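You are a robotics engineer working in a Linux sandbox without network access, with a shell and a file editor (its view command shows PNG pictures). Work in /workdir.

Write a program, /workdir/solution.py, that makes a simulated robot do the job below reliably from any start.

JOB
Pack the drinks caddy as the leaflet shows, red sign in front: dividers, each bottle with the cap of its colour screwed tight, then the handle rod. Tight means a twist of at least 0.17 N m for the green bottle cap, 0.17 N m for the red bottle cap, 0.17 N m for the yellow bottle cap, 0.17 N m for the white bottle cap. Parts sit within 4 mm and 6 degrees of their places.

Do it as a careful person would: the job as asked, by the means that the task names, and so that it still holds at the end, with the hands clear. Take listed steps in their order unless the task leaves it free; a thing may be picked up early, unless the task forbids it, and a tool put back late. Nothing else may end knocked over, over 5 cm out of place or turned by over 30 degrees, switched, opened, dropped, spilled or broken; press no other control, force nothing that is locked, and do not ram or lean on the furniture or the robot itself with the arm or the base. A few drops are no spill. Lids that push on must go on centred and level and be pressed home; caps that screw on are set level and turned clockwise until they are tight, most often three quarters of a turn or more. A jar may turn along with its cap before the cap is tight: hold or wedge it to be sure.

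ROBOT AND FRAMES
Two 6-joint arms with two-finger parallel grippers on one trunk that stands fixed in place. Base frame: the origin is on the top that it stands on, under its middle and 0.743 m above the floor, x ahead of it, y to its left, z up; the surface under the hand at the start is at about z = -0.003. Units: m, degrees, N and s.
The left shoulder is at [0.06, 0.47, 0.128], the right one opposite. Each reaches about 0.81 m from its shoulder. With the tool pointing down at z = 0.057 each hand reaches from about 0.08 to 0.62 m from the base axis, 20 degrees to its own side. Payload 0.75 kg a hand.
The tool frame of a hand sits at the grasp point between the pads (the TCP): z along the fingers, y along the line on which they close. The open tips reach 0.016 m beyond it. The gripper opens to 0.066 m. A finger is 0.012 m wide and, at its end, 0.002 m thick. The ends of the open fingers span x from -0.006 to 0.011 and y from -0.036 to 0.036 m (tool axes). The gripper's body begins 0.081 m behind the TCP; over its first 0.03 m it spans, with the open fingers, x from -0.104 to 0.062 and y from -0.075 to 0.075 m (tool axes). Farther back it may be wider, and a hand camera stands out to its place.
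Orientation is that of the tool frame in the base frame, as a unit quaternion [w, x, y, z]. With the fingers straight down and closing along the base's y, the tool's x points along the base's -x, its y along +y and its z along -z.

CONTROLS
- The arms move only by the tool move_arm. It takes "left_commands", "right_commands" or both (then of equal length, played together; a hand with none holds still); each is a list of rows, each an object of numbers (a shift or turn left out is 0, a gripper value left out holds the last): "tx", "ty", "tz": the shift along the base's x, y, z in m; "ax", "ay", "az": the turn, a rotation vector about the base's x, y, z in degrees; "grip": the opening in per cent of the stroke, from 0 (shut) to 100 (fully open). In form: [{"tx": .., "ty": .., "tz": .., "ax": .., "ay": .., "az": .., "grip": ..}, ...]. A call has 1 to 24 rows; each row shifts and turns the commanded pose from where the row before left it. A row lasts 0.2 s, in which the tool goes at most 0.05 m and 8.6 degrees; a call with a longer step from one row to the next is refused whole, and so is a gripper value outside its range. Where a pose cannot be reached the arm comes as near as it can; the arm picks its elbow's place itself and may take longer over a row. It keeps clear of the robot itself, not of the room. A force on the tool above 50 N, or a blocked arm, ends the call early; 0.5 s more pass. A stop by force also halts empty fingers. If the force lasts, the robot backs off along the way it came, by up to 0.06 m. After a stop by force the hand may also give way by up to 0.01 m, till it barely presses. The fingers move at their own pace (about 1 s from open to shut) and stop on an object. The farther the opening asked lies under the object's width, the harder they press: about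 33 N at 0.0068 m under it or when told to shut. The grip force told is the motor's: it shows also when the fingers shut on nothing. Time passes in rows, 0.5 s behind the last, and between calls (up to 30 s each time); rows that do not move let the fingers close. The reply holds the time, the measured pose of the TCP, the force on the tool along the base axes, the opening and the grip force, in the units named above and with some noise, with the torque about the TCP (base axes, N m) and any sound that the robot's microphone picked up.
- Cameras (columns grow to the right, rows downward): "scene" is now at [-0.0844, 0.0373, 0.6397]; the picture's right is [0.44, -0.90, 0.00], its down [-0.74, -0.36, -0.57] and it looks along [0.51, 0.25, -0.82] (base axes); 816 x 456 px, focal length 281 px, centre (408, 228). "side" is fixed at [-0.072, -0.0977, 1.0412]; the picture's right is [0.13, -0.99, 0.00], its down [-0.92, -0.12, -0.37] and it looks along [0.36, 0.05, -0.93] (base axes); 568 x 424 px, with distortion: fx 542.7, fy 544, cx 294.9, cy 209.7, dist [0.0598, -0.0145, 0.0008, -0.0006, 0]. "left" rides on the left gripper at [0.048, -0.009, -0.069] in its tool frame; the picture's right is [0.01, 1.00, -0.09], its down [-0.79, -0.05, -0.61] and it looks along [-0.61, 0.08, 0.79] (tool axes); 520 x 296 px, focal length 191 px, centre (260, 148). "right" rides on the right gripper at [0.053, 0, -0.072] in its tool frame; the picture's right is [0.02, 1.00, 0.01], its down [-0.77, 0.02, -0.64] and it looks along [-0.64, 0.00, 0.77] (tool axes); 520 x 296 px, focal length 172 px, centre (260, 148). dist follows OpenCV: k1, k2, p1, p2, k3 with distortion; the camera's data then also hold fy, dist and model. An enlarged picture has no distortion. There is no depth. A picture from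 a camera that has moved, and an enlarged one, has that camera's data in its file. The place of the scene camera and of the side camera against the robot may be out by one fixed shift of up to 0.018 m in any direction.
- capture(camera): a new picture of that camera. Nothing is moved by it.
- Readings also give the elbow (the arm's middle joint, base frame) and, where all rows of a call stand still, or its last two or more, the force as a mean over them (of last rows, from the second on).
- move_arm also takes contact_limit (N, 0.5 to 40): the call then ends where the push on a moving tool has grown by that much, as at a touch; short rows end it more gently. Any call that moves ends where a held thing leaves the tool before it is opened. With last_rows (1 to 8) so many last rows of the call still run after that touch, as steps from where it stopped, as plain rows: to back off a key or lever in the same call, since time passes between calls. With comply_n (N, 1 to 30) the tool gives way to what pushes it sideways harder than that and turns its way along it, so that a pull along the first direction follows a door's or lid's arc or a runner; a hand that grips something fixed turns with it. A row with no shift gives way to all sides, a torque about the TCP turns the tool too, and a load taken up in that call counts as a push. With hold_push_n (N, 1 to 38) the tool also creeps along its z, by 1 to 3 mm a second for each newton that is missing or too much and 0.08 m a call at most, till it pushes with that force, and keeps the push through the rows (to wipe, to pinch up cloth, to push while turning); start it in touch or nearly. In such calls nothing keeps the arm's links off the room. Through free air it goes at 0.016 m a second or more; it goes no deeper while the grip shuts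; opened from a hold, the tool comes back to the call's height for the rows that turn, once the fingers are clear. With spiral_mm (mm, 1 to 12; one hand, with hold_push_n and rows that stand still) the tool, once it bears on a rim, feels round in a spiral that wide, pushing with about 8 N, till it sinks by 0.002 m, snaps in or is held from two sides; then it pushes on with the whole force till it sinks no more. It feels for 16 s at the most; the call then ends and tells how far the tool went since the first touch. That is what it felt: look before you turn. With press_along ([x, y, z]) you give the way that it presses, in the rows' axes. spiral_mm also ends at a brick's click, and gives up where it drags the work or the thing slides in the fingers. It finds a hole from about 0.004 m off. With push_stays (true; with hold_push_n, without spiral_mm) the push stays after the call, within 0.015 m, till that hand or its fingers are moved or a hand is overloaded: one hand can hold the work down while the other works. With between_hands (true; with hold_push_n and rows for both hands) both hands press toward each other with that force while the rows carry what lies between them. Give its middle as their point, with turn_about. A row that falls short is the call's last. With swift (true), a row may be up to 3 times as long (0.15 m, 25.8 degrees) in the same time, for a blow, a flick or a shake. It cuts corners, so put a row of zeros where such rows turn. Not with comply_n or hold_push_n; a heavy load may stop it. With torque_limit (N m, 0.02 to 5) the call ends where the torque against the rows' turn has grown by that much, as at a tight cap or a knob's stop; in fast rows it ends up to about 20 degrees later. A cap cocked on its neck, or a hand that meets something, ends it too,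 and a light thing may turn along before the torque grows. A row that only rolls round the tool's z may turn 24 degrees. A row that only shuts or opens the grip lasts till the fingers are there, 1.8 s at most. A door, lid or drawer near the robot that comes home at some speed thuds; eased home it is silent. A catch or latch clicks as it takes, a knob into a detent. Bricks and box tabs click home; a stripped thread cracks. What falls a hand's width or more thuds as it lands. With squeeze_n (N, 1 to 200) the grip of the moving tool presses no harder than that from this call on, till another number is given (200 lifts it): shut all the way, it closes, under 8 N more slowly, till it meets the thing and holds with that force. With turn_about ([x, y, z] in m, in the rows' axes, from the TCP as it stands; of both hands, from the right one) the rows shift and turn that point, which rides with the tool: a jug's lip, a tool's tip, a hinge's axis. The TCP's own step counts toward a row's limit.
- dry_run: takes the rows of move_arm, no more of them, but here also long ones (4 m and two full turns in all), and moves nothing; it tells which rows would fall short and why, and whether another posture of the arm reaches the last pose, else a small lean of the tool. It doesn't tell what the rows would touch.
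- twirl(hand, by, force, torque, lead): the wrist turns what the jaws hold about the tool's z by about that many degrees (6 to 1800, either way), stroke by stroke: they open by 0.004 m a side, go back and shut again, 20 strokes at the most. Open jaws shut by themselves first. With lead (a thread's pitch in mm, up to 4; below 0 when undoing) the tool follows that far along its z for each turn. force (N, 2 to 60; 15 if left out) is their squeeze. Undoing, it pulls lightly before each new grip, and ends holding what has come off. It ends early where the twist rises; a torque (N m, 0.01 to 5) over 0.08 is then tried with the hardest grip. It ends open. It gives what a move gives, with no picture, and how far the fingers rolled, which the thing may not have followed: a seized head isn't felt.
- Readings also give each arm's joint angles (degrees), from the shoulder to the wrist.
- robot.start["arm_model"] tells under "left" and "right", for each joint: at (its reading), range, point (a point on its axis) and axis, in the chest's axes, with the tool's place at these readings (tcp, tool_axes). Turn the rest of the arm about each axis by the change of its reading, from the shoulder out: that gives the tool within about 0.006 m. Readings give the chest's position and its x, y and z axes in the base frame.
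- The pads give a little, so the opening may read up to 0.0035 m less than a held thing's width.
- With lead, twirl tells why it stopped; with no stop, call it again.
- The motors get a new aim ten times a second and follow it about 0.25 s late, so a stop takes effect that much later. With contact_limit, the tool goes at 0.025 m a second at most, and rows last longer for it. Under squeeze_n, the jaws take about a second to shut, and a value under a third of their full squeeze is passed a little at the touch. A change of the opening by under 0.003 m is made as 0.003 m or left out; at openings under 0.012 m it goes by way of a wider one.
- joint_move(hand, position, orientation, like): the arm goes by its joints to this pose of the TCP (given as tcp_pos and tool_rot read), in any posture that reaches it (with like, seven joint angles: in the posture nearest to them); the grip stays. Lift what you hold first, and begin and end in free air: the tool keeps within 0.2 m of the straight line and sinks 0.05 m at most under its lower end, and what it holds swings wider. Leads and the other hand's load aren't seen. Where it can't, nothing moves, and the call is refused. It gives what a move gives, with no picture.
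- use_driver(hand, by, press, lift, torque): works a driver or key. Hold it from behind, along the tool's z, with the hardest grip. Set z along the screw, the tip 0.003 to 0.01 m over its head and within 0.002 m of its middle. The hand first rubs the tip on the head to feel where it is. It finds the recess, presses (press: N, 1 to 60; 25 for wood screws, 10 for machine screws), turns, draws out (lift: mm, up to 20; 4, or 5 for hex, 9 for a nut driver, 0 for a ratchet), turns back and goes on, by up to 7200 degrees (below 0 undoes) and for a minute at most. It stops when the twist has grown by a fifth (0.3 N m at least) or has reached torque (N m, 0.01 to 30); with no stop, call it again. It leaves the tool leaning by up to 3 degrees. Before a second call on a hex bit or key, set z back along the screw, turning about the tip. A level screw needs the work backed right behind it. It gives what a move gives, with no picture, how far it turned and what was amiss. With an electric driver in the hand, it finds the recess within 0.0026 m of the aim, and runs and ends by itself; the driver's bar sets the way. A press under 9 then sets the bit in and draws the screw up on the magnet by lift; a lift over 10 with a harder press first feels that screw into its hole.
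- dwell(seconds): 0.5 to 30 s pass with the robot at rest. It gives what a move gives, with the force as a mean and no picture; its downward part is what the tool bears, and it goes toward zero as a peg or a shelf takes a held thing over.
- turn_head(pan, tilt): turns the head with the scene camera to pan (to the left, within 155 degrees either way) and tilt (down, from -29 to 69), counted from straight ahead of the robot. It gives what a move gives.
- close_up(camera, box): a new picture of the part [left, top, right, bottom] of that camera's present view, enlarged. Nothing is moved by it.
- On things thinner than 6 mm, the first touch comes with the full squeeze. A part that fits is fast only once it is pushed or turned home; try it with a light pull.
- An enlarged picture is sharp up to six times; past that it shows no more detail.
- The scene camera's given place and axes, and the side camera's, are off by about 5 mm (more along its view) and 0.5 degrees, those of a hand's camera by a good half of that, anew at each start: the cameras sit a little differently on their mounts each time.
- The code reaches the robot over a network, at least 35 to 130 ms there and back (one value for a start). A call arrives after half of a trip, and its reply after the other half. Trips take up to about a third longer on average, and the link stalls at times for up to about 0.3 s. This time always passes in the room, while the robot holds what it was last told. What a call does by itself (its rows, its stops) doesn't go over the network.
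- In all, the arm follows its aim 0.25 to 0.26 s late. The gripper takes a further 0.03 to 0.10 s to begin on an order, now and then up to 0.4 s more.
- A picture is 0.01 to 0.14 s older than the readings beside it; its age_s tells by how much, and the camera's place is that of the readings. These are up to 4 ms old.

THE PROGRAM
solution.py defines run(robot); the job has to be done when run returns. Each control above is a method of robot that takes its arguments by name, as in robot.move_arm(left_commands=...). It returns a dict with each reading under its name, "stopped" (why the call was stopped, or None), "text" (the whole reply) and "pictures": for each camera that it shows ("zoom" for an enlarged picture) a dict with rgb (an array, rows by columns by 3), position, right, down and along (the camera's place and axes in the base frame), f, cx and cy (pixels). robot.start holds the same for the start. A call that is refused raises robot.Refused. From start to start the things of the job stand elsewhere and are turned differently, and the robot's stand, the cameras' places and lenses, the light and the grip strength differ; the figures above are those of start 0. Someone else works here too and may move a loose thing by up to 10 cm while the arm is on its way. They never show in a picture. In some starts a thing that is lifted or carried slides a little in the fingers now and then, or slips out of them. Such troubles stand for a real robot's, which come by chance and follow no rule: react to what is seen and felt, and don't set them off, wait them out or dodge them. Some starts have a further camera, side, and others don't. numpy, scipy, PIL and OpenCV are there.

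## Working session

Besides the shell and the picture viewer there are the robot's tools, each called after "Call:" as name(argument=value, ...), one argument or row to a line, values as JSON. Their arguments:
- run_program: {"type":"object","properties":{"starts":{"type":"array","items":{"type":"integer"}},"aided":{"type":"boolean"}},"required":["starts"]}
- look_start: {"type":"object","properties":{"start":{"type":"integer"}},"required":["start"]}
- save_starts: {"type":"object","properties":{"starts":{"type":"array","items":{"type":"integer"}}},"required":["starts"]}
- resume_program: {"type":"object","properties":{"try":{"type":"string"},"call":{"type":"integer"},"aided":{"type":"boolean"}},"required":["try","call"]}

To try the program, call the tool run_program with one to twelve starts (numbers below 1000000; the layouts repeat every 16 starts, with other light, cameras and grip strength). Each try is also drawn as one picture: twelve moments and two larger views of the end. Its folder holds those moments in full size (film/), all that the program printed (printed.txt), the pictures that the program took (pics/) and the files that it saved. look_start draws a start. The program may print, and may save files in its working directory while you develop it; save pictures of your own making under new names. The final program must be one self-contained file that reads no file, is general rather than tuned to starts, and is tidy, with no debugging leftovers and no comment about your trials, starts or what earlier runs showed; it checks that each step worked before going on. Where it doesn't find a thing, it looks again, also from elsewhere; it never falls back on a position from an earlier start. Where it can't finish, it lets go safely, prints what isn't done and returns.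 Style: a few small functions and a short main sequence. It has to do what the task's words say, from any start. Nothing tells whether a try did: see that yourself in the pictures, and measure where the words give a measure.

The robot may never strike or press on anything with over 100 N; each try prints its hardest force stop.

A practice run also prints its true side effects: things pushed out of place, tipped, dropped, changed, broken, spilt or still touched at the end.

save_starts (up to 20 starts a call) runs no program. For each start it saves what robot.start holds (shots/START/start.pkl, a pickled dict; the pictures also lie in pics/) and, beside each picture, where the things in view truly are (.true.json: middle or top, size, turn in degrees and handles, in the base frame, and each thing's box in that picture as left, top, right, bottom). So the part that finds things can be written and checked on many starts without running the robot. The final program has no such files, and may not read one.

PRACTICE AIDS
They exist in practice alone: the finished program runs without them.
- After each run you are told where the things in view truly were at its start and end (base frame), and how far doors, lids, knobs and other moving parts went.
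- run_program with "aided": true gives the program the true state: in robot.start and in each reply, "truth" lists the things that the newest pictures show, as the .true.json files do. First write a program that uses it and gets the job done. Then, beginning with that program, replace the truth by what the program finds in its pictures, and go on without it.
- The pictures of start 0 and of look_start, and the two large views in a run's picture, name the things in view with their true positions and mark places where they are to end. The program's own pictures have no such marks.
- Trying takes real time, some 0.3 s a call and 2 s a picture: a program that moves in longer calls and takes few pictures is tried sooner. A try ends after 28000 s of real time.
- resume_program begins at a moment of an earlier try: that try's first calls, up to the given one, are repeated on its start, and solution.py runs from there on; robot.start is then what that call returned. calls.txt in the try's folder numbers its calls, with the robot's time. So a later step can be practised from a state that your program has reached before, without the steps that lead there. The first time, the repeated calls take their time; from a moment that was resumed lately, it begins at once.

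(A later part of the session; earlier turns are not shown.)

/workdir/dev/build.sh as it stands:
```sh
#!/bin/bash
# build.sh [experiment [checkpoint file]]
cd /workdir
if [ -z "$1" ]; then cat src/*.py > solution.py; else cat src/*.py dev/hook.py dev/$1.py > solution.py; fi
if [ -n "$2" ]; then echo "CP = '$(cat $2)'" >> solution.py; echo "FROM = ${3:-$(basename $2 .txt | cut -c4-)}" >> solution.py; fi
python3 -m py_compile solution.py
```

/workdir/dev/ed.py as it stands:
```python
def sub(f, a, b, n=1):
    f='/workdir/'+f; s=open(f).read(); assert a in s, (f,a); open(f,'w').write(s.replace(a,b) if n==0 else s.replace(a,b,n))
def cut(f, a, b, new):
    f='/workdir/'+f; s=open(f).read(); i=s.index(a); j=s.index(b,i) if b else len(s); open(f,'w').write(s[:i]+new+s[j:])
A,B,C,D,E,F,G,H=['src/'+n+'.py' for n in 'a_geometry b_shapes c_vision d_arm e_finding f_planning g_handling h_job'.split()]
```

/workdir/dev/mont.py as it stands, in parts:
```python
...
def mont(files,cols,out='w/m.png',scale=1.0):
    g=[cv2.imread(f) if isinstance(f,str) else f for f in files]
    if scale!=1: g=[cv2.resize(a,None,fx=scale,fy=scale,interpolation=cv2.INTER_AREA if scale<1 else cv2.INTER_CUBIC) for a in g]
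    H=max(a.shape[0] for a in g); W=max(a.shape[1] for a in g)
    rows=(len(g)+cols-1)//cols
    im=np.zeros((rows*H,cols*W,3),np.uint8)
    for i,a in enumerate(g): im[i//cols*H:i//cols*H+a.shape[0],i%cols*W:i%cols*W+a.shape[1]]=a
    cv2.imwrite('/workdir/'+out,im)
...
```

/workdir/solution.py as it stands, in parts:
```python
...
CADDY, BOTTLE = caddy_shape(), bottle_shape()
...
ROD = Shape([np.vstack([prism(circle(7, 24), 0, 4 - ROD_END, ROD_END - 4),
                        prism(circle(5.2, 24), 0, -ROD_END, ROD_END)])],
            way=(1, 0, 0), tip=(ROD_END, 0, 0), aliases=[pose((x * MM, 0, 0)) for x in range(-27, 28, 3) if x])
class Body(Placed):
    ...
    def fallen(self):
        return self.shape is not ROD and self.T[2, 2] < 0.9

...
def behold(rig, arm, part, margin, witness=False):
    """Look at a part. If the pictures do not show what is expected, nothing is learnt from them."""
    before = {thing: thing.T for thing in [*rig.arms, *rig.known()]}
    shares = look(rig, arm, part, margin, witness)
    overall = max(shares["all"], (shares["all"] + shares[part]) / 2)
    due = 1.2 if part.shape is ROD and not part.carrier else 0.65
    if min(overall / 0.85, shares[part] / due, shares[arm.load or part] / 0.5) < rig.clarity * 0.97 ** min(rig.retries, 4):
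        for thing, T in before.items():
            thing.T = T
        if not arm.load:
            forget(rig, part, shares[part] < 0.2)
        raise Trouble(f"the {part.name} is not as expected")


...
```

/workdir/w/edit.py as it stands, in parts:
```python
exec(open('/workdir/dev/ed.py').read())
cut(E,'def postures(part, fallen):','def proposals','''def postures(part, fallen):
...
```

```bash
cd /workdir && python3 - <<'EOF'
exec(open('/workdir/dev/ed.py').read())
sub(G,'''    due = 1.2 if part.shape is ROD and not part.carrier else 0.65
    if min(overall / 0.85, shares[part] / due, shares[arm.load or part] / 0.5) < rig.clarity * 0.97 ** min(rig.retries, 4):
''','''    loose = None if part.carrier or part.fallen() else part.shape
    due = (0.71 if loose is BOTTLE else 0.85, 1.2 if loose is ROD else 0.65, 0.5)
    if min(np.divide((overall, shares[part], shares[arm.load or part]), due)) < rig.clarity * 0.97 ** min(rig.retries, 4):
''')
EOF
dev/build.sh e10 && (for n in 0 3 7 12; do OMP_NUM_THREADS=1 timeout 560 python3 dev/mock.py $n 2>&1 | tail -3 | cut -c1-400 & done; wait); dev/build.sh; python3 -m pyflakes solution.py 2>&1 | head; wc -l solution.py
```

```text
0 calls 1125 3 13 14 10 11 10 10 30 21 16 17 17 {('right', None, 'yellow cap'): (3.1, 719), ('left', None, 'caddy'): (3.2, 1083)} []
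12 calls 1080 3 12 13 18 9 11 9 29 17 15 17 16 {('left', None, 'yellow bottle'): (3.4, 640), ('right', None, 'yellow cap'): (3.2, 652), ('right', None, 'red cap'): (3.2, 875)} []
3 calls 1083 3 13 14 18 10 10 10 31 22 17 18 18 {('left', None, 'caddy'): (2.7, 1040)} []
7 calls 1081 4 14 14 19 10 11 10 30 17 30 31 17 {('left', None, 'yellow bottle'): (3.4, 649), ('right', None, 'yellow cap'): (2.8, 679), ('right', None, 'green cap'): (3.3, 835)} []
python3.13: No module named pyflakes
1799 solution.py
```

```bash
cd /workdir && cp solution.py w/final_065.py && rm -rf w/src_065 && cp -r src w/src_065 && grep -n "development\|pickle\|open(" solution.py | grep -v wide_open; tail -5 solution.py
```

```text
            attempt(rig, step, rig.parts[name])
            del steps[0]
    except (Trouble, robot.Refused) as trouble:
        print(f"Stopped: {trouble}. Not done:", ", ".join(f"{step.__name__.replace('_', ' ')} ({name})" for step, name in steps))
    clear_hands(rig)
```

Call:
run_program(
  starts=[154,155,156,157,158,159,160,161,162,163,164,165],
)

```text
start 154: the program ran to its end; ended at 1963 s after 1949 calls; force stops 0; side effects: none; picture: runs/065_start154/film.png
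truly, at the start (base frame, m): drinks caddy middle [0.203, -0.024, 0.086], turned -71.0 degrees; long pale divider middle [0.282, 0.245, 0.035], turned 179.0 degrees; short dark divider middle [0.277, 0.198, 0.035], turned -142.0 degrees; cane juice bottle middle [0.447, -0.032, 0.058], turned -78.0 degrees; rose drink bottle middle [0.376, -0.027, 0.058], turned 79.0 degrees; turmeric drink bottle middle [0.465, -0.104, 0.058], turned -163.0 degrees; coconut milk bottle middle [0.379, -0.104, 0.058], turned 104.0 degrees; handle rod middle [0.264, 0.323, 0.021], turned 180.0 degrees; green bottle cap middle [0.192, 0.109, 0.013], turned -88.0 degrees; red bottle cap middle [0.348, 0.147, 0.013], turned 40.0 degrees; yellow bottle cap middle [0.295, 0.153, 0.013], turned -81.0 degrees; white bottle cap middle [0.257, 0.11, 0.013], turned -53.0 degrees; bottle tray middle [0.429, -0.074, 0.003], turned -85.0 degrees; divider board middle [0.263, 0.226, 0.007], turned 0.0 degrees; packed snack box middle [0.618, 0.268, 0.22], turned -86.0 degrees; packed snack box middle [0.629, 0.267, 0.168], turned -88.0 degrees
truly, at the end (base frame, m): drinks caddy middle [0.183, -0.042, 0.086], turned -90.0 degrees; long pale divider middle [0.182, -0.042, 0.032], turned -90.0 degrees; short dark divider middle [0.183, -0.042, 0.032], turned 0.0 degrees; cane juice bottle middle [0.161, -0.014, 0.059], turned -93.0 degrees; rose drink bottle middle [0.158, -0.071, 0.059], turned -91.0 degrees; turmeric drink bottle middle [0.206, -0.013, 0.059], turned -90.0 degrees; coconut milk bottle middle [0.207, -0.069, 0.059], turned -93.0 degrees; handle rod middle [0.183, -0.042, 0.16], turned -90.0 degrees; green bottle cap middle [0.161, -0.014, 0.112], turned -106.0 degrees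; red bottle cap middle [0.158, -0.071, 0.112], turned -5.0 degrees; yellow bottle cap middle [0.206, -0.013, 0.112], turned 7.0 degrees; white bottle cap middle [0.207, -0.069, 0.112], turned -118.0 degrees; divider board middle [0.263, 0.229, 0.007], turned -1.0 degrees

start 155: the program ran to its end; ended at 2233 s after 2053 calls; force stops 0; side effects: none; picture: runs/065_start155/film.png
truly, at the start (base frame, m): drinks caddy middle [0.199, -0.02, 0.095], turned -109.0 degrees; long pale divider middle [0.298, 0.272, 0.041], turned -169.0 degrees; short dark divider middle [0.297, 0.227, 0.041], turned 158.0 degrees; cane juice bottle middle [0.366, 0.001, 0.065], turned -3.0 degrees; rose drink bottle middle [0.37, -0.081, 0.065], turned -175.0 degrees; turmeric drink bottle middle [0.455, -0.053, 0.065], turned -11.0 degrees; coconut milk bottle middle [0.458, 0.03, 0.065], turned 133.0 degrees; handle rod middle [0.281, 0.364, 0.026], turned -173.0 degrees; green bottle cap middle [0.269, 0.177, 0.018], turned -125.0 degrees; red bottle cap middle [0.243, 0.131, 0.018], turned -35.0 degrees; yellow bottle cap middle [0.342, 0.143, 0.018], turned -44.0 degrees; white bottle cap middle [0.369, 0.182, 0.018], turned 98.0 degrees; divider board middle [0.293, 0.261, 0.012], turned 7.0 degrees; bottle tray middle [0.425, -0.021, 0.006], turned -87.0 degrees; packed snack box middle [0.611, 0.271, 0.233], turned -82.0 degrees; packed snack box middle [0.623, 0.27, 0.174], turned -84.0 degrees
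truly, at the end (base frame, m): drinks caddy middle [0.18, -0.042, 0.095], turned -91.0 degrees; long pale divider middle [0.18, -0.041, 0.038], turned 90.0 degrees; short dark divider middle [0.18, -0.041, 0.038], turned -1.0 degrees; cane juice bottle middle [0.156, -0.012, 0.067], turned -91.0 degrees; rose drink bottle middle [0.155, -0.072, 0.067], turned 91.0 degrees; turmeric drink bottle middle [0.207, -0.011, 0.067], turned 86.0 degrees; coconut milk bottle middle [0.206, -0.071, 0.067], turned 87.0 degrees; handle rod middle [0.18, -0.044, 0.173], turned -91.0 degrees; green bottle cap middle [0.156, -0.012, 0.123], turned -81.0 degrees; red bottle cap middle [0.155, -0.072, 0.123], turned 43.0 degrees; yellow bottle cap middle [0.207, -0.011, 0.123], turned -127.0 degrees; white bottle cap middle [0.206, -0.071, 0.123], turned -71.0 degrees; divider board middle [0.293, 0.262, 0.012], turned 7.0 degrees
Trouble: the caddy is not as expected.
Trouble: the rod is not centred.

start 156: the program ran to its end; ended at 2027 s after 1834 calls; force stops 0; side effects: none; picture: runs/065_start156/film.png
truly, at the start (base frame, m): drinks caddy middle [0.174, -0.051, 0.09], turned -132.0 degrees; long pale divider middle [0.232, 0.264, 0.038], turned -167.0 degrees; short dark divider middle [0.247, 0.2, 0.038], turned 51.0 degrees; cane juice bottle middle [0.44, -0.003, 0.061], turned -45.0 degrees; rose drink bottle middle [0.368, -0.081, 0.061], turned -61.0 degrees; turmeric drink bottle middle [0.431, -0.079, 0.061], turned 33.0 degrees; coconut milk bottle middle [0.373, -0.015, 0.061], turned -85.0 degrees; handle rod middle [0.217, 0.329, 0.024], turned -167.0 degrees; green bottle cap middle [0.25, 0.127, 0.015], turned -106.0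 degrees; red bottle cap middle [0.285, 0.156, 0.015], turned -163.0 degrees; yellow bottle cap middle [0.346, 0.161, 0.015], turned 50.0 degrees; white bottle cap middle [0.186, 0.133, 0.015], turned -76.0 degrees; packed snack box middle [0.557, 0.25, 0.225], turned -80.0 degrees; divider board middle [0.24, 0.232, 0.01], turned 13.0 degrees; packed snack box middle [0.566, 0.25, 0.171], turned -83.0 degrees; bottle tray middle [0.403, -0.053, 0.005], turned -82.0 degrees
truly, at the end (base frame, m): drinks caddy middle [0.182, -0.038, 0.09], turned -91.0 degrees; long pale divider middle [0.182, -0.037, 0.035], turned 89.0 degrees; short dark divider middle [0.182, -0.038, 0.035], turned 179.0 degrees; cane juice bottle middle [0.158, -0.008, 0.063], turned -93.0 degrees; rose drink bottle middle [0.156, -0.066, 0.063], turned -94.0 degrees; turmeric drink bottle middle [0.207, -0.01, 0.063], turned 88.0 degrees; coconut milk bottle middle [0.206, -0.066, 0.063], turned 90.0 degrees; handle rod middle [0.182, -0.039, 0.165], turned -91.0 degrees; green bottle cap middle [0.158, -0.008, 0.116], turned 115.0 degrees; red bottle cap middle [0.156, -0.066, 0.116], turned 99.0 degrees; yellow bottle cap middle [0.207, -0.01, 0.116], turned 83.0 degrees; white bottle cap middle [0.206, -0.066, 0.116], turned 14.0 degrees; divider board middle [0.241, 0.237, 0.01], turned 14.0 degrees
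Trouble: the short divider is not as expected.
Trouble: the fingers do not get round the short divider.
Trouble: the fingers do not get round the white bottle.
Trouble: stopped in row 1 (right hand): the held thing left the tool; the commanded pose is now the measured one.

start 157: the program ran to its end; ended at 1916 s after 1790 calls; force stops 0; side effects: none; picture: runs/065_start157/film.png
truly, at the start (base frame, m): drinks caddy middle [0.257, -0.048, 0.091], turned 98.0 degrees; long pale divider middle [0.278, 0.249, 0.039], turned 148.0 degrees; short dark divider middle [0.274, 0.182, 0.039], turned 177.0 degrees; cane juice bottle middle [0.39, -0.105, 0.062], turned -160.0 degrees; rose drink bottle middle [0.472, -0.112, 0.062], turned -135.0 degrees; turmeric drink bottle middle [0.488, -0.043, 0.062], turned -39.0 degrees; coconut milk bottle middle [0.422, -0.035, 0.062], turned 1.0 degrees; handle rod middle [0.281, 0.316, 0.024], turned 177.0 degrees; green bottle cap middle [0.303, 0.128, 0.016], turned -159.0 degrees; red bottle cap middle [0.249, 0.128, 0.016], turned -8.0 degrees; yellow bottle cap middle [0.347, 0.099, 0.016], turned -142.0 degrees; white bottle cap middle [0.2, 0.104, 0.016], turned -126.0 degrees; divider board middle [0.276, 0.216, 0.01], turned -3.0 degrees; bottle tray middle [0.438, -0.069, 0.005], turned -108.0 degrees; packed snack box middle [0.635, 0.213, 0.226], turned -83.0 degrees; packed snack box middle [0.645, 0.212, 0.171], turned -86.0 degrees
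truly, at the end (base frame, m): drinks caddy middle [0.181, -0.05, 0.091], turned -92.0 degrees; long pale divider middle [0.18, -0.05, 0.036], turned 88.0 degrees; short dark divider middle [0.18, -0.049, 0.036], turned 178.0 degrees; cane juice bottle middle [0.158, -0.02, 0.064], turned -94.0 degrees; rose drink bottle middle [0.157, -0.079, 0.064], turned 85.0 degrees; turmeric drink bottle middle [0.207, -0.021, 0.064], turned 87.0 degrees; coconut milk bottle middle [0.205, -0.08, 0.064], turned 86.0 degrees; handle rod middle [0.181, -0.052, 0.167], turned 88.0 degrees; green bottle cap middle [0.158, -0.02, 0.118], turned 43.0 degrees; red bottle cap middle [0.157, -0.079, 0.118], turned -64.0 degrees; yellow bottle cap middle [0.207, -0.021, 0.118], turned -17.0 degrees; white bottle cap middle [0.205, -0.08, 0.118], turned -173.0 degrees; divider board middle [0.276, 0.219, 0.01], turned -3.0 degrees
Trouble: the green cap is not as expected.
Trouble: the rod is not centred.

start 158: the program ran to its end; ended at 2078 s after 1994 calls; force stops 0; side effects: none; picture: runs/065_start158/film.png
truly, at the start (base frame, m): drinks caddy middle [0.184, -0.022, 0.094], turned -99.0 degrees; long pale divider middle [0.285, 0.261, 0.038], turned 179.0 degrees; short dark divider middle [0.29, 0.203, 0.038], turned 179.0 degrees; cane juice bottle middle [0.414, -0.181, 0.063], turned 159.0 degrees; rose drink bottle middle [0.341, -0.073, 0.063], turned 82.0 degrees; turmeric drink bottle middle [0.425, -0.095, 0.063], turned -85.0 degrees; coconut milk bottle middle [0.34, -0.164, 0.063], turned -106.0 degrees; handle rod middle [0.287, 0.332, 0.023], turned 179.0 degrees; green bottle cap middle [0.207, 0.117, 0.014], turned -13.0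 degrees; red bottle cap middle [0.377, 0.108, 0.014], turned -76.0 degrees; yellow bottle cap middle [0.269, 0.105, 0.014], turned -133.0 degrees; white bottle cap middle [0.314, 0.139, 0.014], turned -108.0 degrees; bottle tray middle [0.381, -0.118, 0.001], turned -96.0 degrees; divider board middle [0.285, 0.225, 0.008], turned -1.0 degrees; packed snack box middle [0.613, 0.192, 0.223], turned -93.0 degrees; leaflet middle [0.596, -0.261, 0.121], turned -90.0 degrees
truly, at the end (base frame, m): drinks caddy middle [0.178, -0.047, 0.094], turned -91.0 degrees; long pale divider middle [0.179, -0.046, 0.035], turned 89.0 degrees; short dark divider middle [0.178, -0.046, 0.035], turned 179.0 degrees; cane juice bottle middle [0.152, -0.015, 0.065], turned 89.0 degrees; rose drink bottle middle [0.153, -0.075, 0.065], turned -92.0 degrees; turmeric drink bottle middle [0.205, -0.015, 0.065], turned -92.0 degrees; coconut milk bottle middle [0.203, -0.079, 0.065], turned 88.0 degrees; handle rod middle [0.178, -0.046, 0.175], turned 89.0 degrees; green bottle cap middle [0.152, -0.015, 0.123], turned -32.0 degrees; red bottle cap middle [0.153, -0.075, 0.123], turned 23.0 degrees; yellow bottle cap middle [0.205, -0.015, 0.123], turned -128.0 degrees; white bottle cap middle [0.203, -0.079, 0.123], turned 125.0 degrees; divider board middle [0.284, 0.226, 0.008], turned -1.0 degrees; red checked towel middle [0.012, -0.686, 0.017], its own corners [[0.112, -0.642, 0.005], [0.038, -0.713, -0.005], [-0.088, -0.766, -0.005], [0.049, -0.636, 0.014]], 20% lying open
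Trouble: the caddy is not as expected.

start 159: the program ran to its end; ended at 1879 s after 1868 calls; force stops 0; side effects: none; picture: runs/065_start159/film.png
truly, at the start (base frame, m): drinks caddy middle [0.151, -0.071, 0.091], turned 95.0 degrees; long pale divider middle [0.293, 0.222, 0.035], turned 169.0 degrees; short dark divider middle [0.285, 0.14, 0.035], turned 118.0 degrees; cane juice bottle middle [0.449, -0.073, 0.059], turned 107.0 degrees; rose drink bottle middle [0.345, -0.142, 0.059], turned -42.0 degrees; turmeric drink bottle middle [0.361, -0.063, 0.059], turned 105.0 degrees; coconut milk bottle middle [0.43, -0.147, 0.059], turned 29.0 degrees; handle rod middle [0.306, 0.293, 0.019], turned -11.0 degrees; green bottle cap middle [0.158, 0.115, 0.01], turned 124.0 degrees; red bottle cap middle [0.285, 0.05, 0.01], turned -55.0 degrees; yellow bottle cap middle [0.247, 0.081, 0.01], turned -22.0 degrees; white bottle cap middle [0.34, 0.075, 0.01], turned 97.0 degrees; bottle tray middle [0.386, -0.114, -0.003], turned -100.0 degrees; divider board middle [0.286, 0.186, 0.004], turned -11.0 degrees; leaflet middle [0.59, -0.222, 0.127], turned -95.0 degrees; packed snack box middle [0.639, 0.139, 0.222], turned -92.0 degrees
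truly, at the end (base frame, m): drinks caddy middle [0.177, -0.043, 0.091], turned -88.0 degrees; long pale divider middle [0.176, -0.043, 0.032], turned 92.0 degrees; short dark divider middle [0.177, -0.043, 0.032], turned 2.0 degrees; cane juice bottle middle [0.151, -0.013, 0.062], turned 90.0 degrees; rose drink bottle middle [0.152, -0.076, 0.062], turned -87.0 degrees; turmeric drink bottle middle [0.204, -0.01, 0.062], turned 89.0 degrees; coconut milk bottle middle [0.205, -0.073, 0.062], turned -88.0 degrees; handle rod middle [0.177, -0.042, 0.173], turned -88.0 degrees; green bottle cap middle [0.151, -0.013, 0.12], turned 144.0 degrees; red bottle cap middle [0.152, -0.076, 0.12], turned 78.0 degrees; yellow bottle cap middle [0.204, -0.01, 0.12], turned 36.0 degrees; white bottle cap middle [0.205, -0.073, 0.12], turned 15.0 degrees; divider board middle [0.286, 0.187, 0.004], turned -11.0 degrees

start 160: the program ran to its end; ended at 1868 s after 1807 calls; force stops 0; side effects: none; picture: runs/065_start160/film.png
truly, at the start (base frame, m): drinks caddy middle [0.231, -0.067, 0.096], turned -118.0 degrees; long pale divider middle [0.345, 0.263, 0.04], turned -127.0 degrees; short dark divider middle [0.341, 0.192, 0.04], turned 177.0 degrees; cane juice bottle middle [0.503, -0.119, 0.065], turned 55.0 degrees; rose drink bottle middle [0.494, -0.048, 0.065], turned -9.0 degrees; turmeric drink bottle middle [0.416, -0.023, 0.065], turned -97.0 degrees; coconut milk bottle middle [0.413, -0.117, 0.065], turned 61.0 degrees; handle rod middle [0.349, 0.334, 0.025], turned 177.0 degrees; green bottle cap middle [0.314, 0.108, 0.016], turned 149.0 degrees; red bottle cap middle [0.423, 0.136, 0.016], turned 68.0 degrees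; yellow bottle cap middle [0.364, 0.12, 0.016], turned -163.0 degrees; white bottle cap middle [0.254, 0.117, 0.016], turned 6.0 degrees; divider board middle [0.343, 0.228, 0.01], turned -3.0 degrees; bottle tray middle [0.454, -0.08, 0.004], turned -99.0 degrees; packed snack box middle [0.689, 0.19, 0.228], turned -88.0 degrees; packed snack box middle [0.699, 0.188, 0.171], turned -90.0 degrees
truly, at the end (base frame, m): drinks caddy middle [0.184, -0.041, 0.096], turned -88.0 degrees; long pale divider middle [0.184, -0.04, 0.037], turned -88.0 degrees; short dark divider middle [0.184, -0.04, 0.037], turned 2.0 degrees; cane juice bottle middle [0.156, -0.011, 0.067], turned 89.0 degrees; rose drink bottle middle [0.16, -0.072, 0.067], turned -91.0 degrees; turmeric drink bottle middle [0.211, -0.009, 0.067], turned -90.0 degrees; coconut milk bottle middle [0.212, -0.07, 0.067], turned -90.0 degrees; handle rod middle [0.184, -0.041, 0.177], turned 92.0 degrees; green bottle cap middle [0.156, -0.011, 0.124], turned -10.0 degrees; red bottle cap middle [0.16, -0.072, 0.124], turned 118.0 degrees; yellow bottle cap middle [0.211, -0.009, 0.124], turned -133.0 degrees; white bottle cap middle [0.212, -0.07, 0.124], turned -96.0 degrees; divider board middle [0.343, 0.229, 0.01], turned -3.0 degrees; red checked towel middle [0.082, -0.682, 0.019], its own corners [[0.181, -0.636, 0.007], [0.108, -0.709, -0.002], [-0.016, -0.765, -0.002], [0.119, -0.631, 0.016]], 20% lying open

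start 161: the program ran to its end; ended at 1984 s after 1923 calls; force stops 0; side effects: none; picture: runs/065_start161/film.png
truly, at the start (base frame, m): drinks caddy middle [0.206, -0.065, 0.099], turned -76.0 degrees; long pale divider middle [0.256, 0.25, 0.041], turned -47.0 degrees; short dark divider middle [0.27, 0.174, 0.041], turned -178.0 degrees; cane juice bottle middle [0.45, -0.132, 0.066], turned -124.0 degrees; rose drink bottle middle [0.432, -0.022, 0.066], turned 8.0 degrees; turmeric drink bottle middle [0.366, -0.117, 0.066], turned 117.0 degrees; coconut milk bottle middle [0.364, -0.042, 0.066], turned -84.0 degrees; handle rod middle [0.263, 0.323, 0.025], turned -178.0 degrees; green bottle cap middle [0.308, 0.107, 0.015], turned 113.0 degrees; red bottle cap middle [0.252, 0.109, 0.015], turned -36.0 degrees; yellow bottle cap middle [0.192, 0.106, 0.015], turned 157.0 degrees; white bottle cap middle [0.374, 0.1, 0.015], turned -162.0 degrees; divider board middle [0.268, 0.211, 0.009], turned 2.0 degrees; packed snack box middle [0.616, 0.211, 0.23], turned -96.0 degrees; packed snack box middle [0.627, 0.208, 0.17], turned -98.0 degrees; bottle tray middle [0.406, -0.09, 0.002], turned -82.0 degrees
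truly, at the end (base frame, m): drinks caddy middle [0.178, -0.041, 0.099], turned -91.0 degrees; long pale divider middle [0.177, -0.04, 0.038], turned -91.0 degrees; short dark divider middle [0.177, -0.041, 0.038], turned 179.0 degrees; cane juice bottle middle [0.15, -0.008, 0.069], turned -94.0 degrees; rose drink bottle middle [0.151, -0.073, 0.069], turned -89.0 degrees; turmeric drink bottle middle [0.206, -0.009, 0.069], turned 87.0 degrees; coconut milk bottle middle [0.204, -0.075, 0.069], turned 87.0 degrees; handle rod middle [0.178, -0.042, 0.184], turned -91.0 degrees; green bottle cap middle [0.15, -0.008, 0.129], turned -154.0 degrees; red bottle cap middle [0.151, -0.073, 0.129], turned -52.0 degrees; yellow bottle cap middle [0.206, -0.009, 0.129], turned 105.0 degrees; white bottle cap middle [0.204, -0.075, 0.129], turned -35.0 degrees; divider board middle [0.268, 0.214, 0.009], turned 2.0 degrees
Trouble: the right arm does not reach that far.

start 162: the program ran to its end; ended at 2061 s after 1943 calls; force stops 0; side effects: none; picture: runs/065_start162/film.png
truly, at the start (base frame, m): drinks caddy middle [0.189, -0.062, 0.089], turned -85.0 degrees; long pale divider middle [0.262, 0.282, 0.034], turned 177.0 degrees; short dark divider middle [0.264, 0.192, 0.034], turned 74.0 degrees; cane juice bottle middle [0.369, -0.019, 0.058], turned -98.0 degrees; rose drink bottle middle [0.411, -0.107, 0.058], turned -123.0 degrees; turmeric drink bottle middle [0.43, -0.035, 0.058], turned 15.0 degrees; coconut milk bottle middle [0.351, -0.1, 0.058], turned -97.0 degrees; handle rod middle [0.268, 0.336, 0.018], turned 175.0 degrees; green bottle cap middle [0.336, 0.138, 0.01], turned 173.0 degrees; red bottle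 cap middle [0.164, 0.118, 0.01], turned -10.0 degrees; yellow bottle cap middle [0.221, 0.127, 0.01], turned 142.0 degrees; white bottle cap middle [0.275, 0.122, 0.01], turned -66.0 degrees; divider board middle [0.258, 0.23, 0.004], turned -5.0 degrees; bottle tray middle [0.396, -0.064, -0.003], turned -97.0 degrees; packed snack box middle [0.594, 0.236, 0.213], turned -81.0 degrees; leaflet middle [0.624, -0.197, 0.12], turned -88.0 degrees
truly, at the end (base frame, m): drinks caddy middle [0.19, -0.041, 0.089], turned -88.0 degrees; long pale divider middle [0.189, -0.041, 0.031], turned 92.0 degrees; short dark divider middle [0.19, -0.042, 0.031], turned -178.0 degrees; cane juice bottle middle [0.164, -0.012, 0.06], turned -87.0 degrees; rose drink bottle middle [0.164, -0.072, 0.06], turned 89.0 degrees; turmeric drink bottle middle [0.215, -0.01, 0.06], turned 92.0 degrees; coconut milk bottle middle [0.217, -0.071, 0.06], turned 92.0 degrees; handle rod middle [0.19, -0.041, 0.17], turned 92.0 degrees; green bottle cap middle [0.164, -0.012, 0.117], turned -61.0 degrees; red bottle cap middle [0.164, -0.072, 0.117], turned 8.0 degrees; yellow bottle cap middle [0.215, -0.01, 0.117], turned -143.0 degrees; white bottle cap middle [0.217, -0.071, 0.117], turned 10.0 degrees; divider board middle [0.258, 0.232, 0.004], turned -5.0 degrees

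start 163: the program ran to its end; ended at 1844 s after 1834 calls; force stops 0; side effects: none; picture: runs/065_start163/film.png
truly, at the start (base frame, m): drinks caddy middle [0.187, -0.064, 0.101], turned -112.0 degrees; long pale divider middle [0.318, 0.244, 0.043], turned -146.0 degrees; short dark divider middle [0.311, 0.169, 0.043], turned 75.0 degrees; cane juice bottle middle [0.457, -0.074, 0.068], turned -7.0 degrees; rose drink bottle middle [0.342, -0.13, 0.068], turned 111.0 degrees; turmeric drink bottle middle [0.363, -0.047, 0.068], turned -143.0 degrees; coconut milk bottle middle [0.427, -0.151, 0.068], turned 130.0 degrees; handle rod middle [0.31, 0.316, 0.027], turned 175.0 degrees; green bottle cap middle [0.391, 0.135, 0.017], turned -135.0 degrees; red bottle cap middle [0.207, 0.113, 0.017], turned 113.0 degrees; yellow bottle cap middle [0.267, 0.074, 0.017], turned 172.0 degrees; white bottle cap middle [0.321, 0.09, 0.017], turned 0.0 degrees; divider board middle [0.301, 0.204, 0.011], turned -5.0 degrees; bottle tray middle [0.403, -0.091, 0.004], turned -99.0 degrees; packed snack box middle [0.643, 0.173, 0.22], turned -92.0 degrees; packed snack box middle [0.654, 0.171, 0.168], turned -95.0 degrees
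truly, at the end (base frame, m): drinks caddy middle [0.189, -0.039, 0.101], turned -91.0 degrees; long pale divider middle [0.188, -0.039, 0.04], turned 89.0 degrees; short dark divider middle [0.188, -0.039, 0.04], turned -1.0 degrees; cane juice bottle middle [0.16, -0.007, 0.071], turned 86.0 degrees; rose drink bottle middle [0.16, -0.072, 0.071], turned -90.0 degrees; turmeric drink bottle middle [0.218, -0.008, 0.071], turned -94.0 degrees; coconut milk bottle middle [0.216, -0.071, 0.071], turned -89.0 degrees; handle rod middle [0.189, -0.039, 0.187], turned 89.0 degrees; green bottle cap middle [0.16, -0.007, 0.131], turned -143.0 degrees; red bottle cap middle [0.16, -0.072, 0.131], turned -178.0 degrees; yellow bottle cap middle [0.218, -0.008, 0.131], turned 143.0 degrees; white bottle cap middle [0.216, -0.071, 0.131], turned -171.0 degrees; divider board middle [0.301, 0.206, 0.011], turned -5.0 degrees
Trouble: the green cap is not as expected.
Trouble: the rod sticks in its ring.

start 164: the program ran to its end; ended at 1979 s after 1956 calls; force stops 0; side effects: none; picture: runs/065_start164/film.png
truly, at the start (base frame, m): drinks caddy middle [0.233, -0.001, 0.087], turned -91.0 degrees; long pale divider middle [0.252, 0.296, 0.036], turned -174.0 degrees; short dark divider middle [0.258, 0.23, 0.036], turned 99.0 degrees; cane juice bottle middle [0.393, -0.082, 0.058], turned 5.0 degrees; rose drink bottle middle [0.454, -0.054, 0.058], turned 38.0 degrees; turmeric drink bottle middle [0.484, 0.011, 0.058], turned -94.0 degrees; coconut milk bottle middle [0.389, 0.022, 0.058], turned -129.0 degrees; handle rod middle [0.221, 0.353, 0.019], turned -6.0 degrees; green bottle cap middle [0.201, 0.137, 0.013], turned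 -11.0 degrees; red bottle cap middle [0.33, 0.201, 0.013], turned -7.0 degrees; yellow bottle cap middle [0.29, 0.168, 0.013], turned -68.0 degrees; white bottle cap middle [0.248, 0.151, 0.013], turned 42.0 degrees; divider board middle [0.255, 0.263, 0.008], turned 6.0 degrees; bottle tray middle [0.425, -0.018, 0.002], turned -85.0 degrees; packed snack box middle [0.616, 0.276, 0.228], turned -68.0 degrees; packed snack box middle [0.627, 0.278, 0.17], turned -71.0 degrees
truly, at the end (base frame, m): drinks caddy middle [0.185, -0.037, 0.087], turned -89.0 degrees; long pale divider middle [0.184, -0.036, 0.033], turned 91.0 degrees; short dark divider middle [0.185, -0.036, 0.033], turned 1.0 degrees; cane juice bottle middle [0.161, -0.009, 0.06], turned 88.0 degrees; rose drink bottle middle [0.163, -0.066, 0.06], turned -91.0 degrees; turmeric drink bottle middle [0.209, -0.007, 0.06], turned -89.0 degrees; coconut milk bottle middle [0.211, -0.066, 0.06], turned -90.0 degrees; handle rod middle [0.185, -0.035, 0.161], turned 91.0 degrees; green bottle cap middle [0.161, -0.009, 0.113], turned -14.0 degrees; red bottle cap middle [0.163, -0.066, 0.113], turned -160.0 degrees; yellow bottle cap middle [0.209, -0.007, 0.113], turned 36.0 degrees; white bottle cap middle [0.211, -0.066, 0.113], turned 135.0 degrees; divider board middle [0.254, 0.266, 0.008], turned 6.0 degrees
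Trouble: the fingers missed the rod.

start 165: the program ran to its end; ended at 1993 s after 2002 calls; force stops 0; side effects: none; picture: runs/065_start165/film.png
truly, at the start (base frame, m): drinks caddy middle [0.208, -0.042, 0.082], turned -23.0 degrees; long pale divider middle [0.24, 0.285, 0.032], turned -172.0 degrees; short dark divider middle [0.255, 0.202, 0.032], turned 141.0 degrees; cane juice bottle middle [0.362, 0.011, 0.054], turned -91.0 degrees; rose drink bottle middle [0.373, -0.065, 0.054], turned -62.0 degrees; turmeric drink bottle middle [0.438, -0.001, 0.054], turned -149.0 degrees; coconut milk bottle middle [0.455, -0.089, 0.054], turned -1.0 degrees; handle rod middle [0.257, 0.332, 0.018], turned 179.0 degrees; green bottle cap middle [0.226, 0.156, 0.01], turned 124.0 degrees; red bottle cap middle [0.322, 0.122, 0.01], turned 93.0 degrees; yellow bottle cap middle [0.173, 0.135, 0.01], turned -76.0 degrees; white bottle cap middle [0.277, 0.117, 0.01], turned 100.0 degrees; divider board middle [0.256, 0.235, 0.004], turned -1.0 degrees; bottle tray middle [0.403, -0.032, -0.001], turned -91.0 degrees; packed snack box middle [0.591, 0.257, 0.219], turned -85.0 degrees; packed snack box middle [0.601, 0.255, 0.165], turned -88.0 degrees
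truly, at the end (base frame, m): drinks caddy middle [0.191, -0.045, 0.082], turned -91.0 degrees; long pale divider middle [0.19, -0.044, 0.029], turned 89.0 degrees; short dark divider middle [0.191, -0.045, 0.029], turned -2.0 degrees; cane juice bottle middle [0.167, -0.017, 0.056], turned -93.0 degrees; rose drink bottle middle [0.167, -0.073, 0.056], turned 86.0 degrees; turmeric drink bottle middle [0.214, -0.017, 0.056], turned -93.0 degrees; coconut milk bottle middle [0.214, -0.075, 0.056], turned -92.0 degrees; handle rod middle [0.191, -0.043, 0.156], turned -91.0 degrees; green bottle cap middle [0.167, -0.017, 0.108], turned 5.0 degrees; red bottle cap middle [0.167, -0.073, 0.108], turned 58.0 degrees; yellow bottle cap middle [0.214, -0.017, 0.108], turned 158.0 degrees; white bottle cap middle [0.214, -0.075, 0.108], turned -110.0 degrees; divider board middle [0.255, 0.235, 0.004], turned -1.0 degrees
```

```bash
cd /workdir && cat dev/score.py; python3 dev/score.py <<'EOF'
154 183 -42 86 -90 161 -14 -93 158 -71 -91 206 -13 -90 207 -69 -93 183 -42 160
155 180 -42 95 -91 156 -12 -91 155 -72 91 207 -11 86 206 -71 87 180 -44 173
156 182 -38 90 -91 158 -8 -93 156 -66 -94 207 -10 88 206 -66 90 182 -39 165
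157 181 -50 91 -92 158 -20 -94 157 -79 85 207 -21 87 205 -80 86 181 -52 167
158 178 -47 94 -91 152 -15 89 153 -75 -92 205 -15 -92 203 -79 88 178 -46 175
159 177 -43 91 -88 151 -13 90 152 -76 -87 204 -10 89 205 -73 -88 177 -42 173
160 184 -41 96 -88 156 -11 89 160 -72 -91 211 -9 -90 212 -70 -90 184 -41 177
161 178 -41 99 -91 150 -8 -94 151 -73 -89 206 -9 87 204 -75 87 178 -42 184
162 190 -41 89 -88 164 -12 -87 164 -72 89 215 -10 92 217 -71 92 190 -41 170
163 189 -39 101 -91 160 -7 86 160 -72 -90 218 -8 -94 216 -71 -89 189 -39 187
164 185 -37 87 -89 161 -9 88 163 -66 -91 209 -7 -89 211 -66 -90 185 -35 161
165 191 -45 82 -91 167 -17 -93 167 -73 86 214 -17 -93 214 -75 -92 191 -43 156
EOF
```

```text
import sys,numpy as np
# start: caddy x y z yaw | g x y yaw | r | y | w | rod x y z
for l in sys.stdin:
    v=list(map(float,l.split()))
    if not v: continue
    s=(v[19]-v[3])/81.2; a=np.radians(v[4]+90); R=np.array([[np.cos(a),np.sin(a)],[-np.sin(a),np.cos(a)]])
    c=np.array(v[1:3]); out=[]
    for k,(ex,ey) in enumerate(((-1,1),(-1,-1),(1,1),(1,-1))):
        b=v[5+3*k:8+3*k]; d=R@(b[:2]-c)-np.array([26.3*ex,30.5*ey])*s
        out.append(f'({d[0]*ex:4.1f},{d[1]*ey:4.1f}){np.hypot(*d):4.1f} {(b[2]-v[4]+90)%180-90:2.0f}')
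    print(int(v[0]),f'{s:.2f}',' | '.join(out),'| rod',round(float(np.linalg.norm(v[17:19]-c)),1))
154 0.91 (-2.0, 0.2) 2.0 -3 | ( 1.0, 1.2) 1.6 -1 | (-1.0, 1.2) 1.5  0 | ( 0.0,-0.8) 0.8 -3 | rod 0.0
155 0.96 (-0.7, 0.3) 0.8  0 | (-0.8, 1.1) 1.4  2 | ( 1.2, 2.2) 2.5 -3 | ( 1.2,-0.8) 1.5 -2 | rod 2.0
156 0.92 ( 0.2, 1.4) 1.4 -2 | ( 1.2, 0.3) 1.2 -3 | ( 0.2, 0.3) 0.3 -1 | ( 0.2,-0.6) 0.6  1 | rod 1.0
157 0.94 (-0.6, 0.6) 0.9 -2 | (-1.6, 1.3) 2.1 -3 | ( 0.4, 1.3) 1.4 -1 | ( 0.4, 0.6) 0.7 -2 | rod 2.0
158 1.00 ( 0.3, 1.1) 1.2  0 | (-1.7,-2.0) 2.6 -1 | ( 0.2, 2.0) 2.1 -1 | (-0.7, 1.1) 1.3 -1 | rod 1.0
159 1.01 (-1.6, 0.1) 1.6 -2 | (-0.4, 1.3) 1.4  1 | ( 1.6, 1.2) 2.0 -3 | ( 0.4, 0.2) 0.4  0 | rod 1.0
160 1.00 ( 0.7, 0.5) 0.9 -3 | (-1.2,-0.3) 1.2 -3 | ( 1.9, 0.6) 2.0 -2 | ( 0.7,-0.5) 0.9 -2 | rod 0.0
161 1.05 ( 1.0, 0.6) 1.2 -3 | (-1.1, 0.5) 1.2  2 | (-0.1, 0.6) 0.6 -2 | (-0.9, 1.6) 1.9 -2 | rod 1.0
162 1.00 (-1.3,-0.5) 1.4  1 | ( 0.8,-0.4) 0.9 -3 | (-0.2,-0.3) 0.4  0 | (-0.3, 0.5) 0.6  0 | rod 0.0
163 1.06 ( 1.7,-0.8) 1.9 -3 | ( 0.6, 1.2) 1.3  1 | ( 0.6,-0.8) 1.0 -3 | (-0.3,-0.8) 0.8  2 | rod 0.0
164 0.91 (-0.5, 0.6) 0.8 -3 | (-1.5, 0.8) 1.7 -2 | ( 0.6, 1.8) 1.9  0 | ( 1.5, 1.7) 2.2 -1 | rod 2.0
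165 0.91 ( 0.5,-0.2) 0.6 -2 | (-0.5, 0.6) 0.8 -3 | (-1.5, 0.6) 1.6 -2 | (-0.4, 1.8) 1.9 -1 | rod 2.0
```

View /workdir/runs/065_start156/film.png

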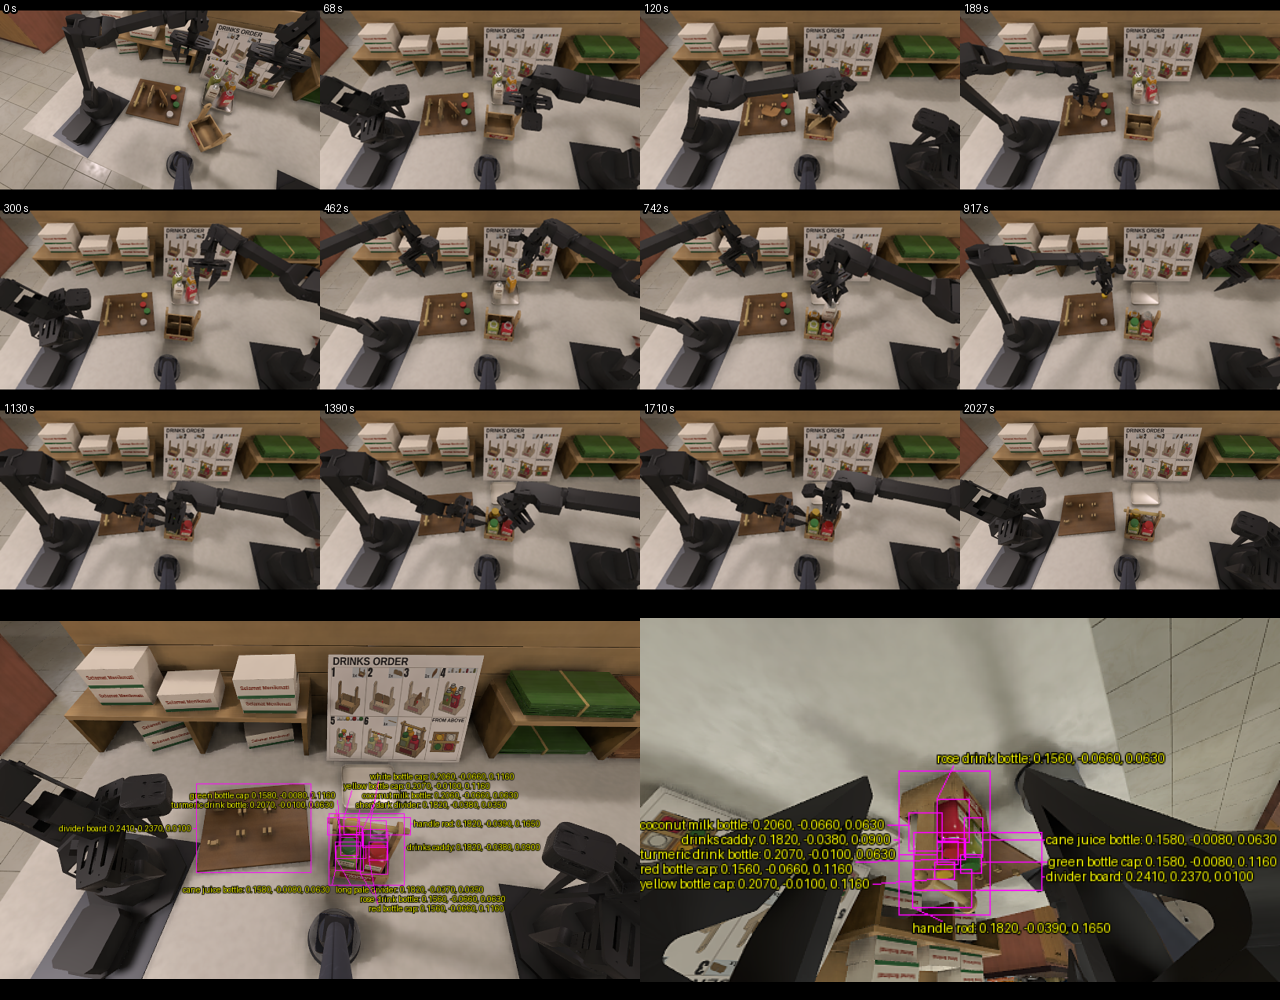

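```bash
cd /workdir && cmp solution.py w/final_065.py && echo same; ls runs/065_start156/pics | grep png | head -70 | tr '\n' ' '; cat dev/mont.py
```

```text
same
000_left.png 000_right.png 000_scene.png 000_side.png 001_zoom.png 004_zoom.png 009_scene.png 010_zoom.png 011_zoom.png 013_zoom.png 014_zoom.png 015_zoom.png 019_zoom.png 021_zoom.png 036_zoom.png 037_zoom.png 044_zoom.png 045_zoom.png 063_zoom.png 064_zoom.png 065_zoom.png 069_zoom.png 072_zoom.png 089_zoom.png 090_zoom.png 096_zoom.png 097_zoom.png 103_zoom.png 104_zoom.png 107_zoom.png 108_zoom.png 1094_zoom.png 1109_zoom.png 1111_zoom.png 111_zoom.png 1122_zoom.png 1124_zoom.png 112_zoom.png 114_zoom.png 115_zoom.png 117_zoom.png 118_zoom.png 121_zoom.png 122_zoom.png 1300_zoom.png 1314_zoom.png 1317_zoom.png 1328_zoom.png 1330_zoom.png 133_zoom.png 134_zoom.png 138_zoom.png 139_zoom.png 145_zoom.png 146_zoom.png 1499_zoom.png 1514_zoom.png 1516_zoom.png 1526_zoom.png 1528_zoom.png 153_zoom.png 161_zoom.png 162_zoom.png 163_zoom.png 165_zoom.png 1698_zoom.png 169_zoom.png 1709_zoom.png 1710_zoom.png 1711_zoom.png import sys,cv2,numpy as np
def mont(files,cols,out='w/m.png',scale=1.0):
    g=[cv2.imread(f) if isinstance(f,str) else f for f in files]
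    if scale!=1: g=[cv2.resize(a,None,fx=scale,fy=scale,interpolation=cv2.INTER_AREA if scale<1 else cv2.INTER_CUBIC) for a in g]
    H=max(a.shape[0] for a in g); W=max(a.shape[1] for a in g)
    rows=(len(g)+cols-1)//cols
    im=np.zeros((rows*H,cols*W,3),np.uint8)
    for i,a in enumerate(g): im[i//cols*H:i//cols*H+a.shape[0],i%cols*W:i%cols*W+a.shape[1]]=a
    cv2.imwrite('/workdir/'+out,im)
if __name__=='__main__': mont(sys.argv[3:],int(sys.argv[1]),scale=float(sys.argv[2]))
```

```bash
cd /workdir && ls runs/065_start156/film; python3 - <<'EOF'
import sys,cv2
sys.path.insert(0,'dev')
from mont import mont
ims=[]
for n in (10,63,69,72,89,90,161,162,163,165,169):
    im=cv2.imread(f'runs/065_start156/pics/{n:03d}_zoom.png')
    im=cv2.resize(im,(520,296),interpolation=cv2.INTER_AREA)
    cv2.putText(im,str(n),(5,20),0,0.7,(0,255,255),2); ims.append(im)
mont(ims,3)
EOF
sed -n '60,92p' runs/065_start156/calls.txt | awk '{printf "%s:%s:%s ", $1,$2,$4}'
```

```text
00_0s.png
01_68s.png
02_120s.png
03_189s.png
04_300s.png
05_462s.png
06_742s.png
07_917s.png
08_1130s.png
09_1390s.png
10_1710s.png
11_2027s.png
60:94.0:move_arm 61:94.0:close_up 62:95.2:move_arm 63:96.2:move_arm 64:97.2:move_arm 65:98.2:move_arm 66:99.2:move_arm 67:100.2:move_arm 68:101.3:move_arm 69:102.7:move_arm 70:103.5:move_arm 71:106.5:move_arm 72:109.1:move_arm 73:111.7:move_arm 74:113.1:move_arm 75:113.1:close_up 76:113.2:close_up 77:114.7:move_arm 78:115.7:move_arm 79:116.7:move_arm 80:117.7:move_arm 81:118.4:move_arm 82:118.5:close_up 83:118.6:close_up 84:119.8:move_arm 85:120.8:move_arm 86:121.8:move_arm 87:122.8:move_arm 88:122.9:close_up 89:123.0:close_up 90:124.3:move_arm 91:125.1:move_arm 92:125.2:close_up 
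```

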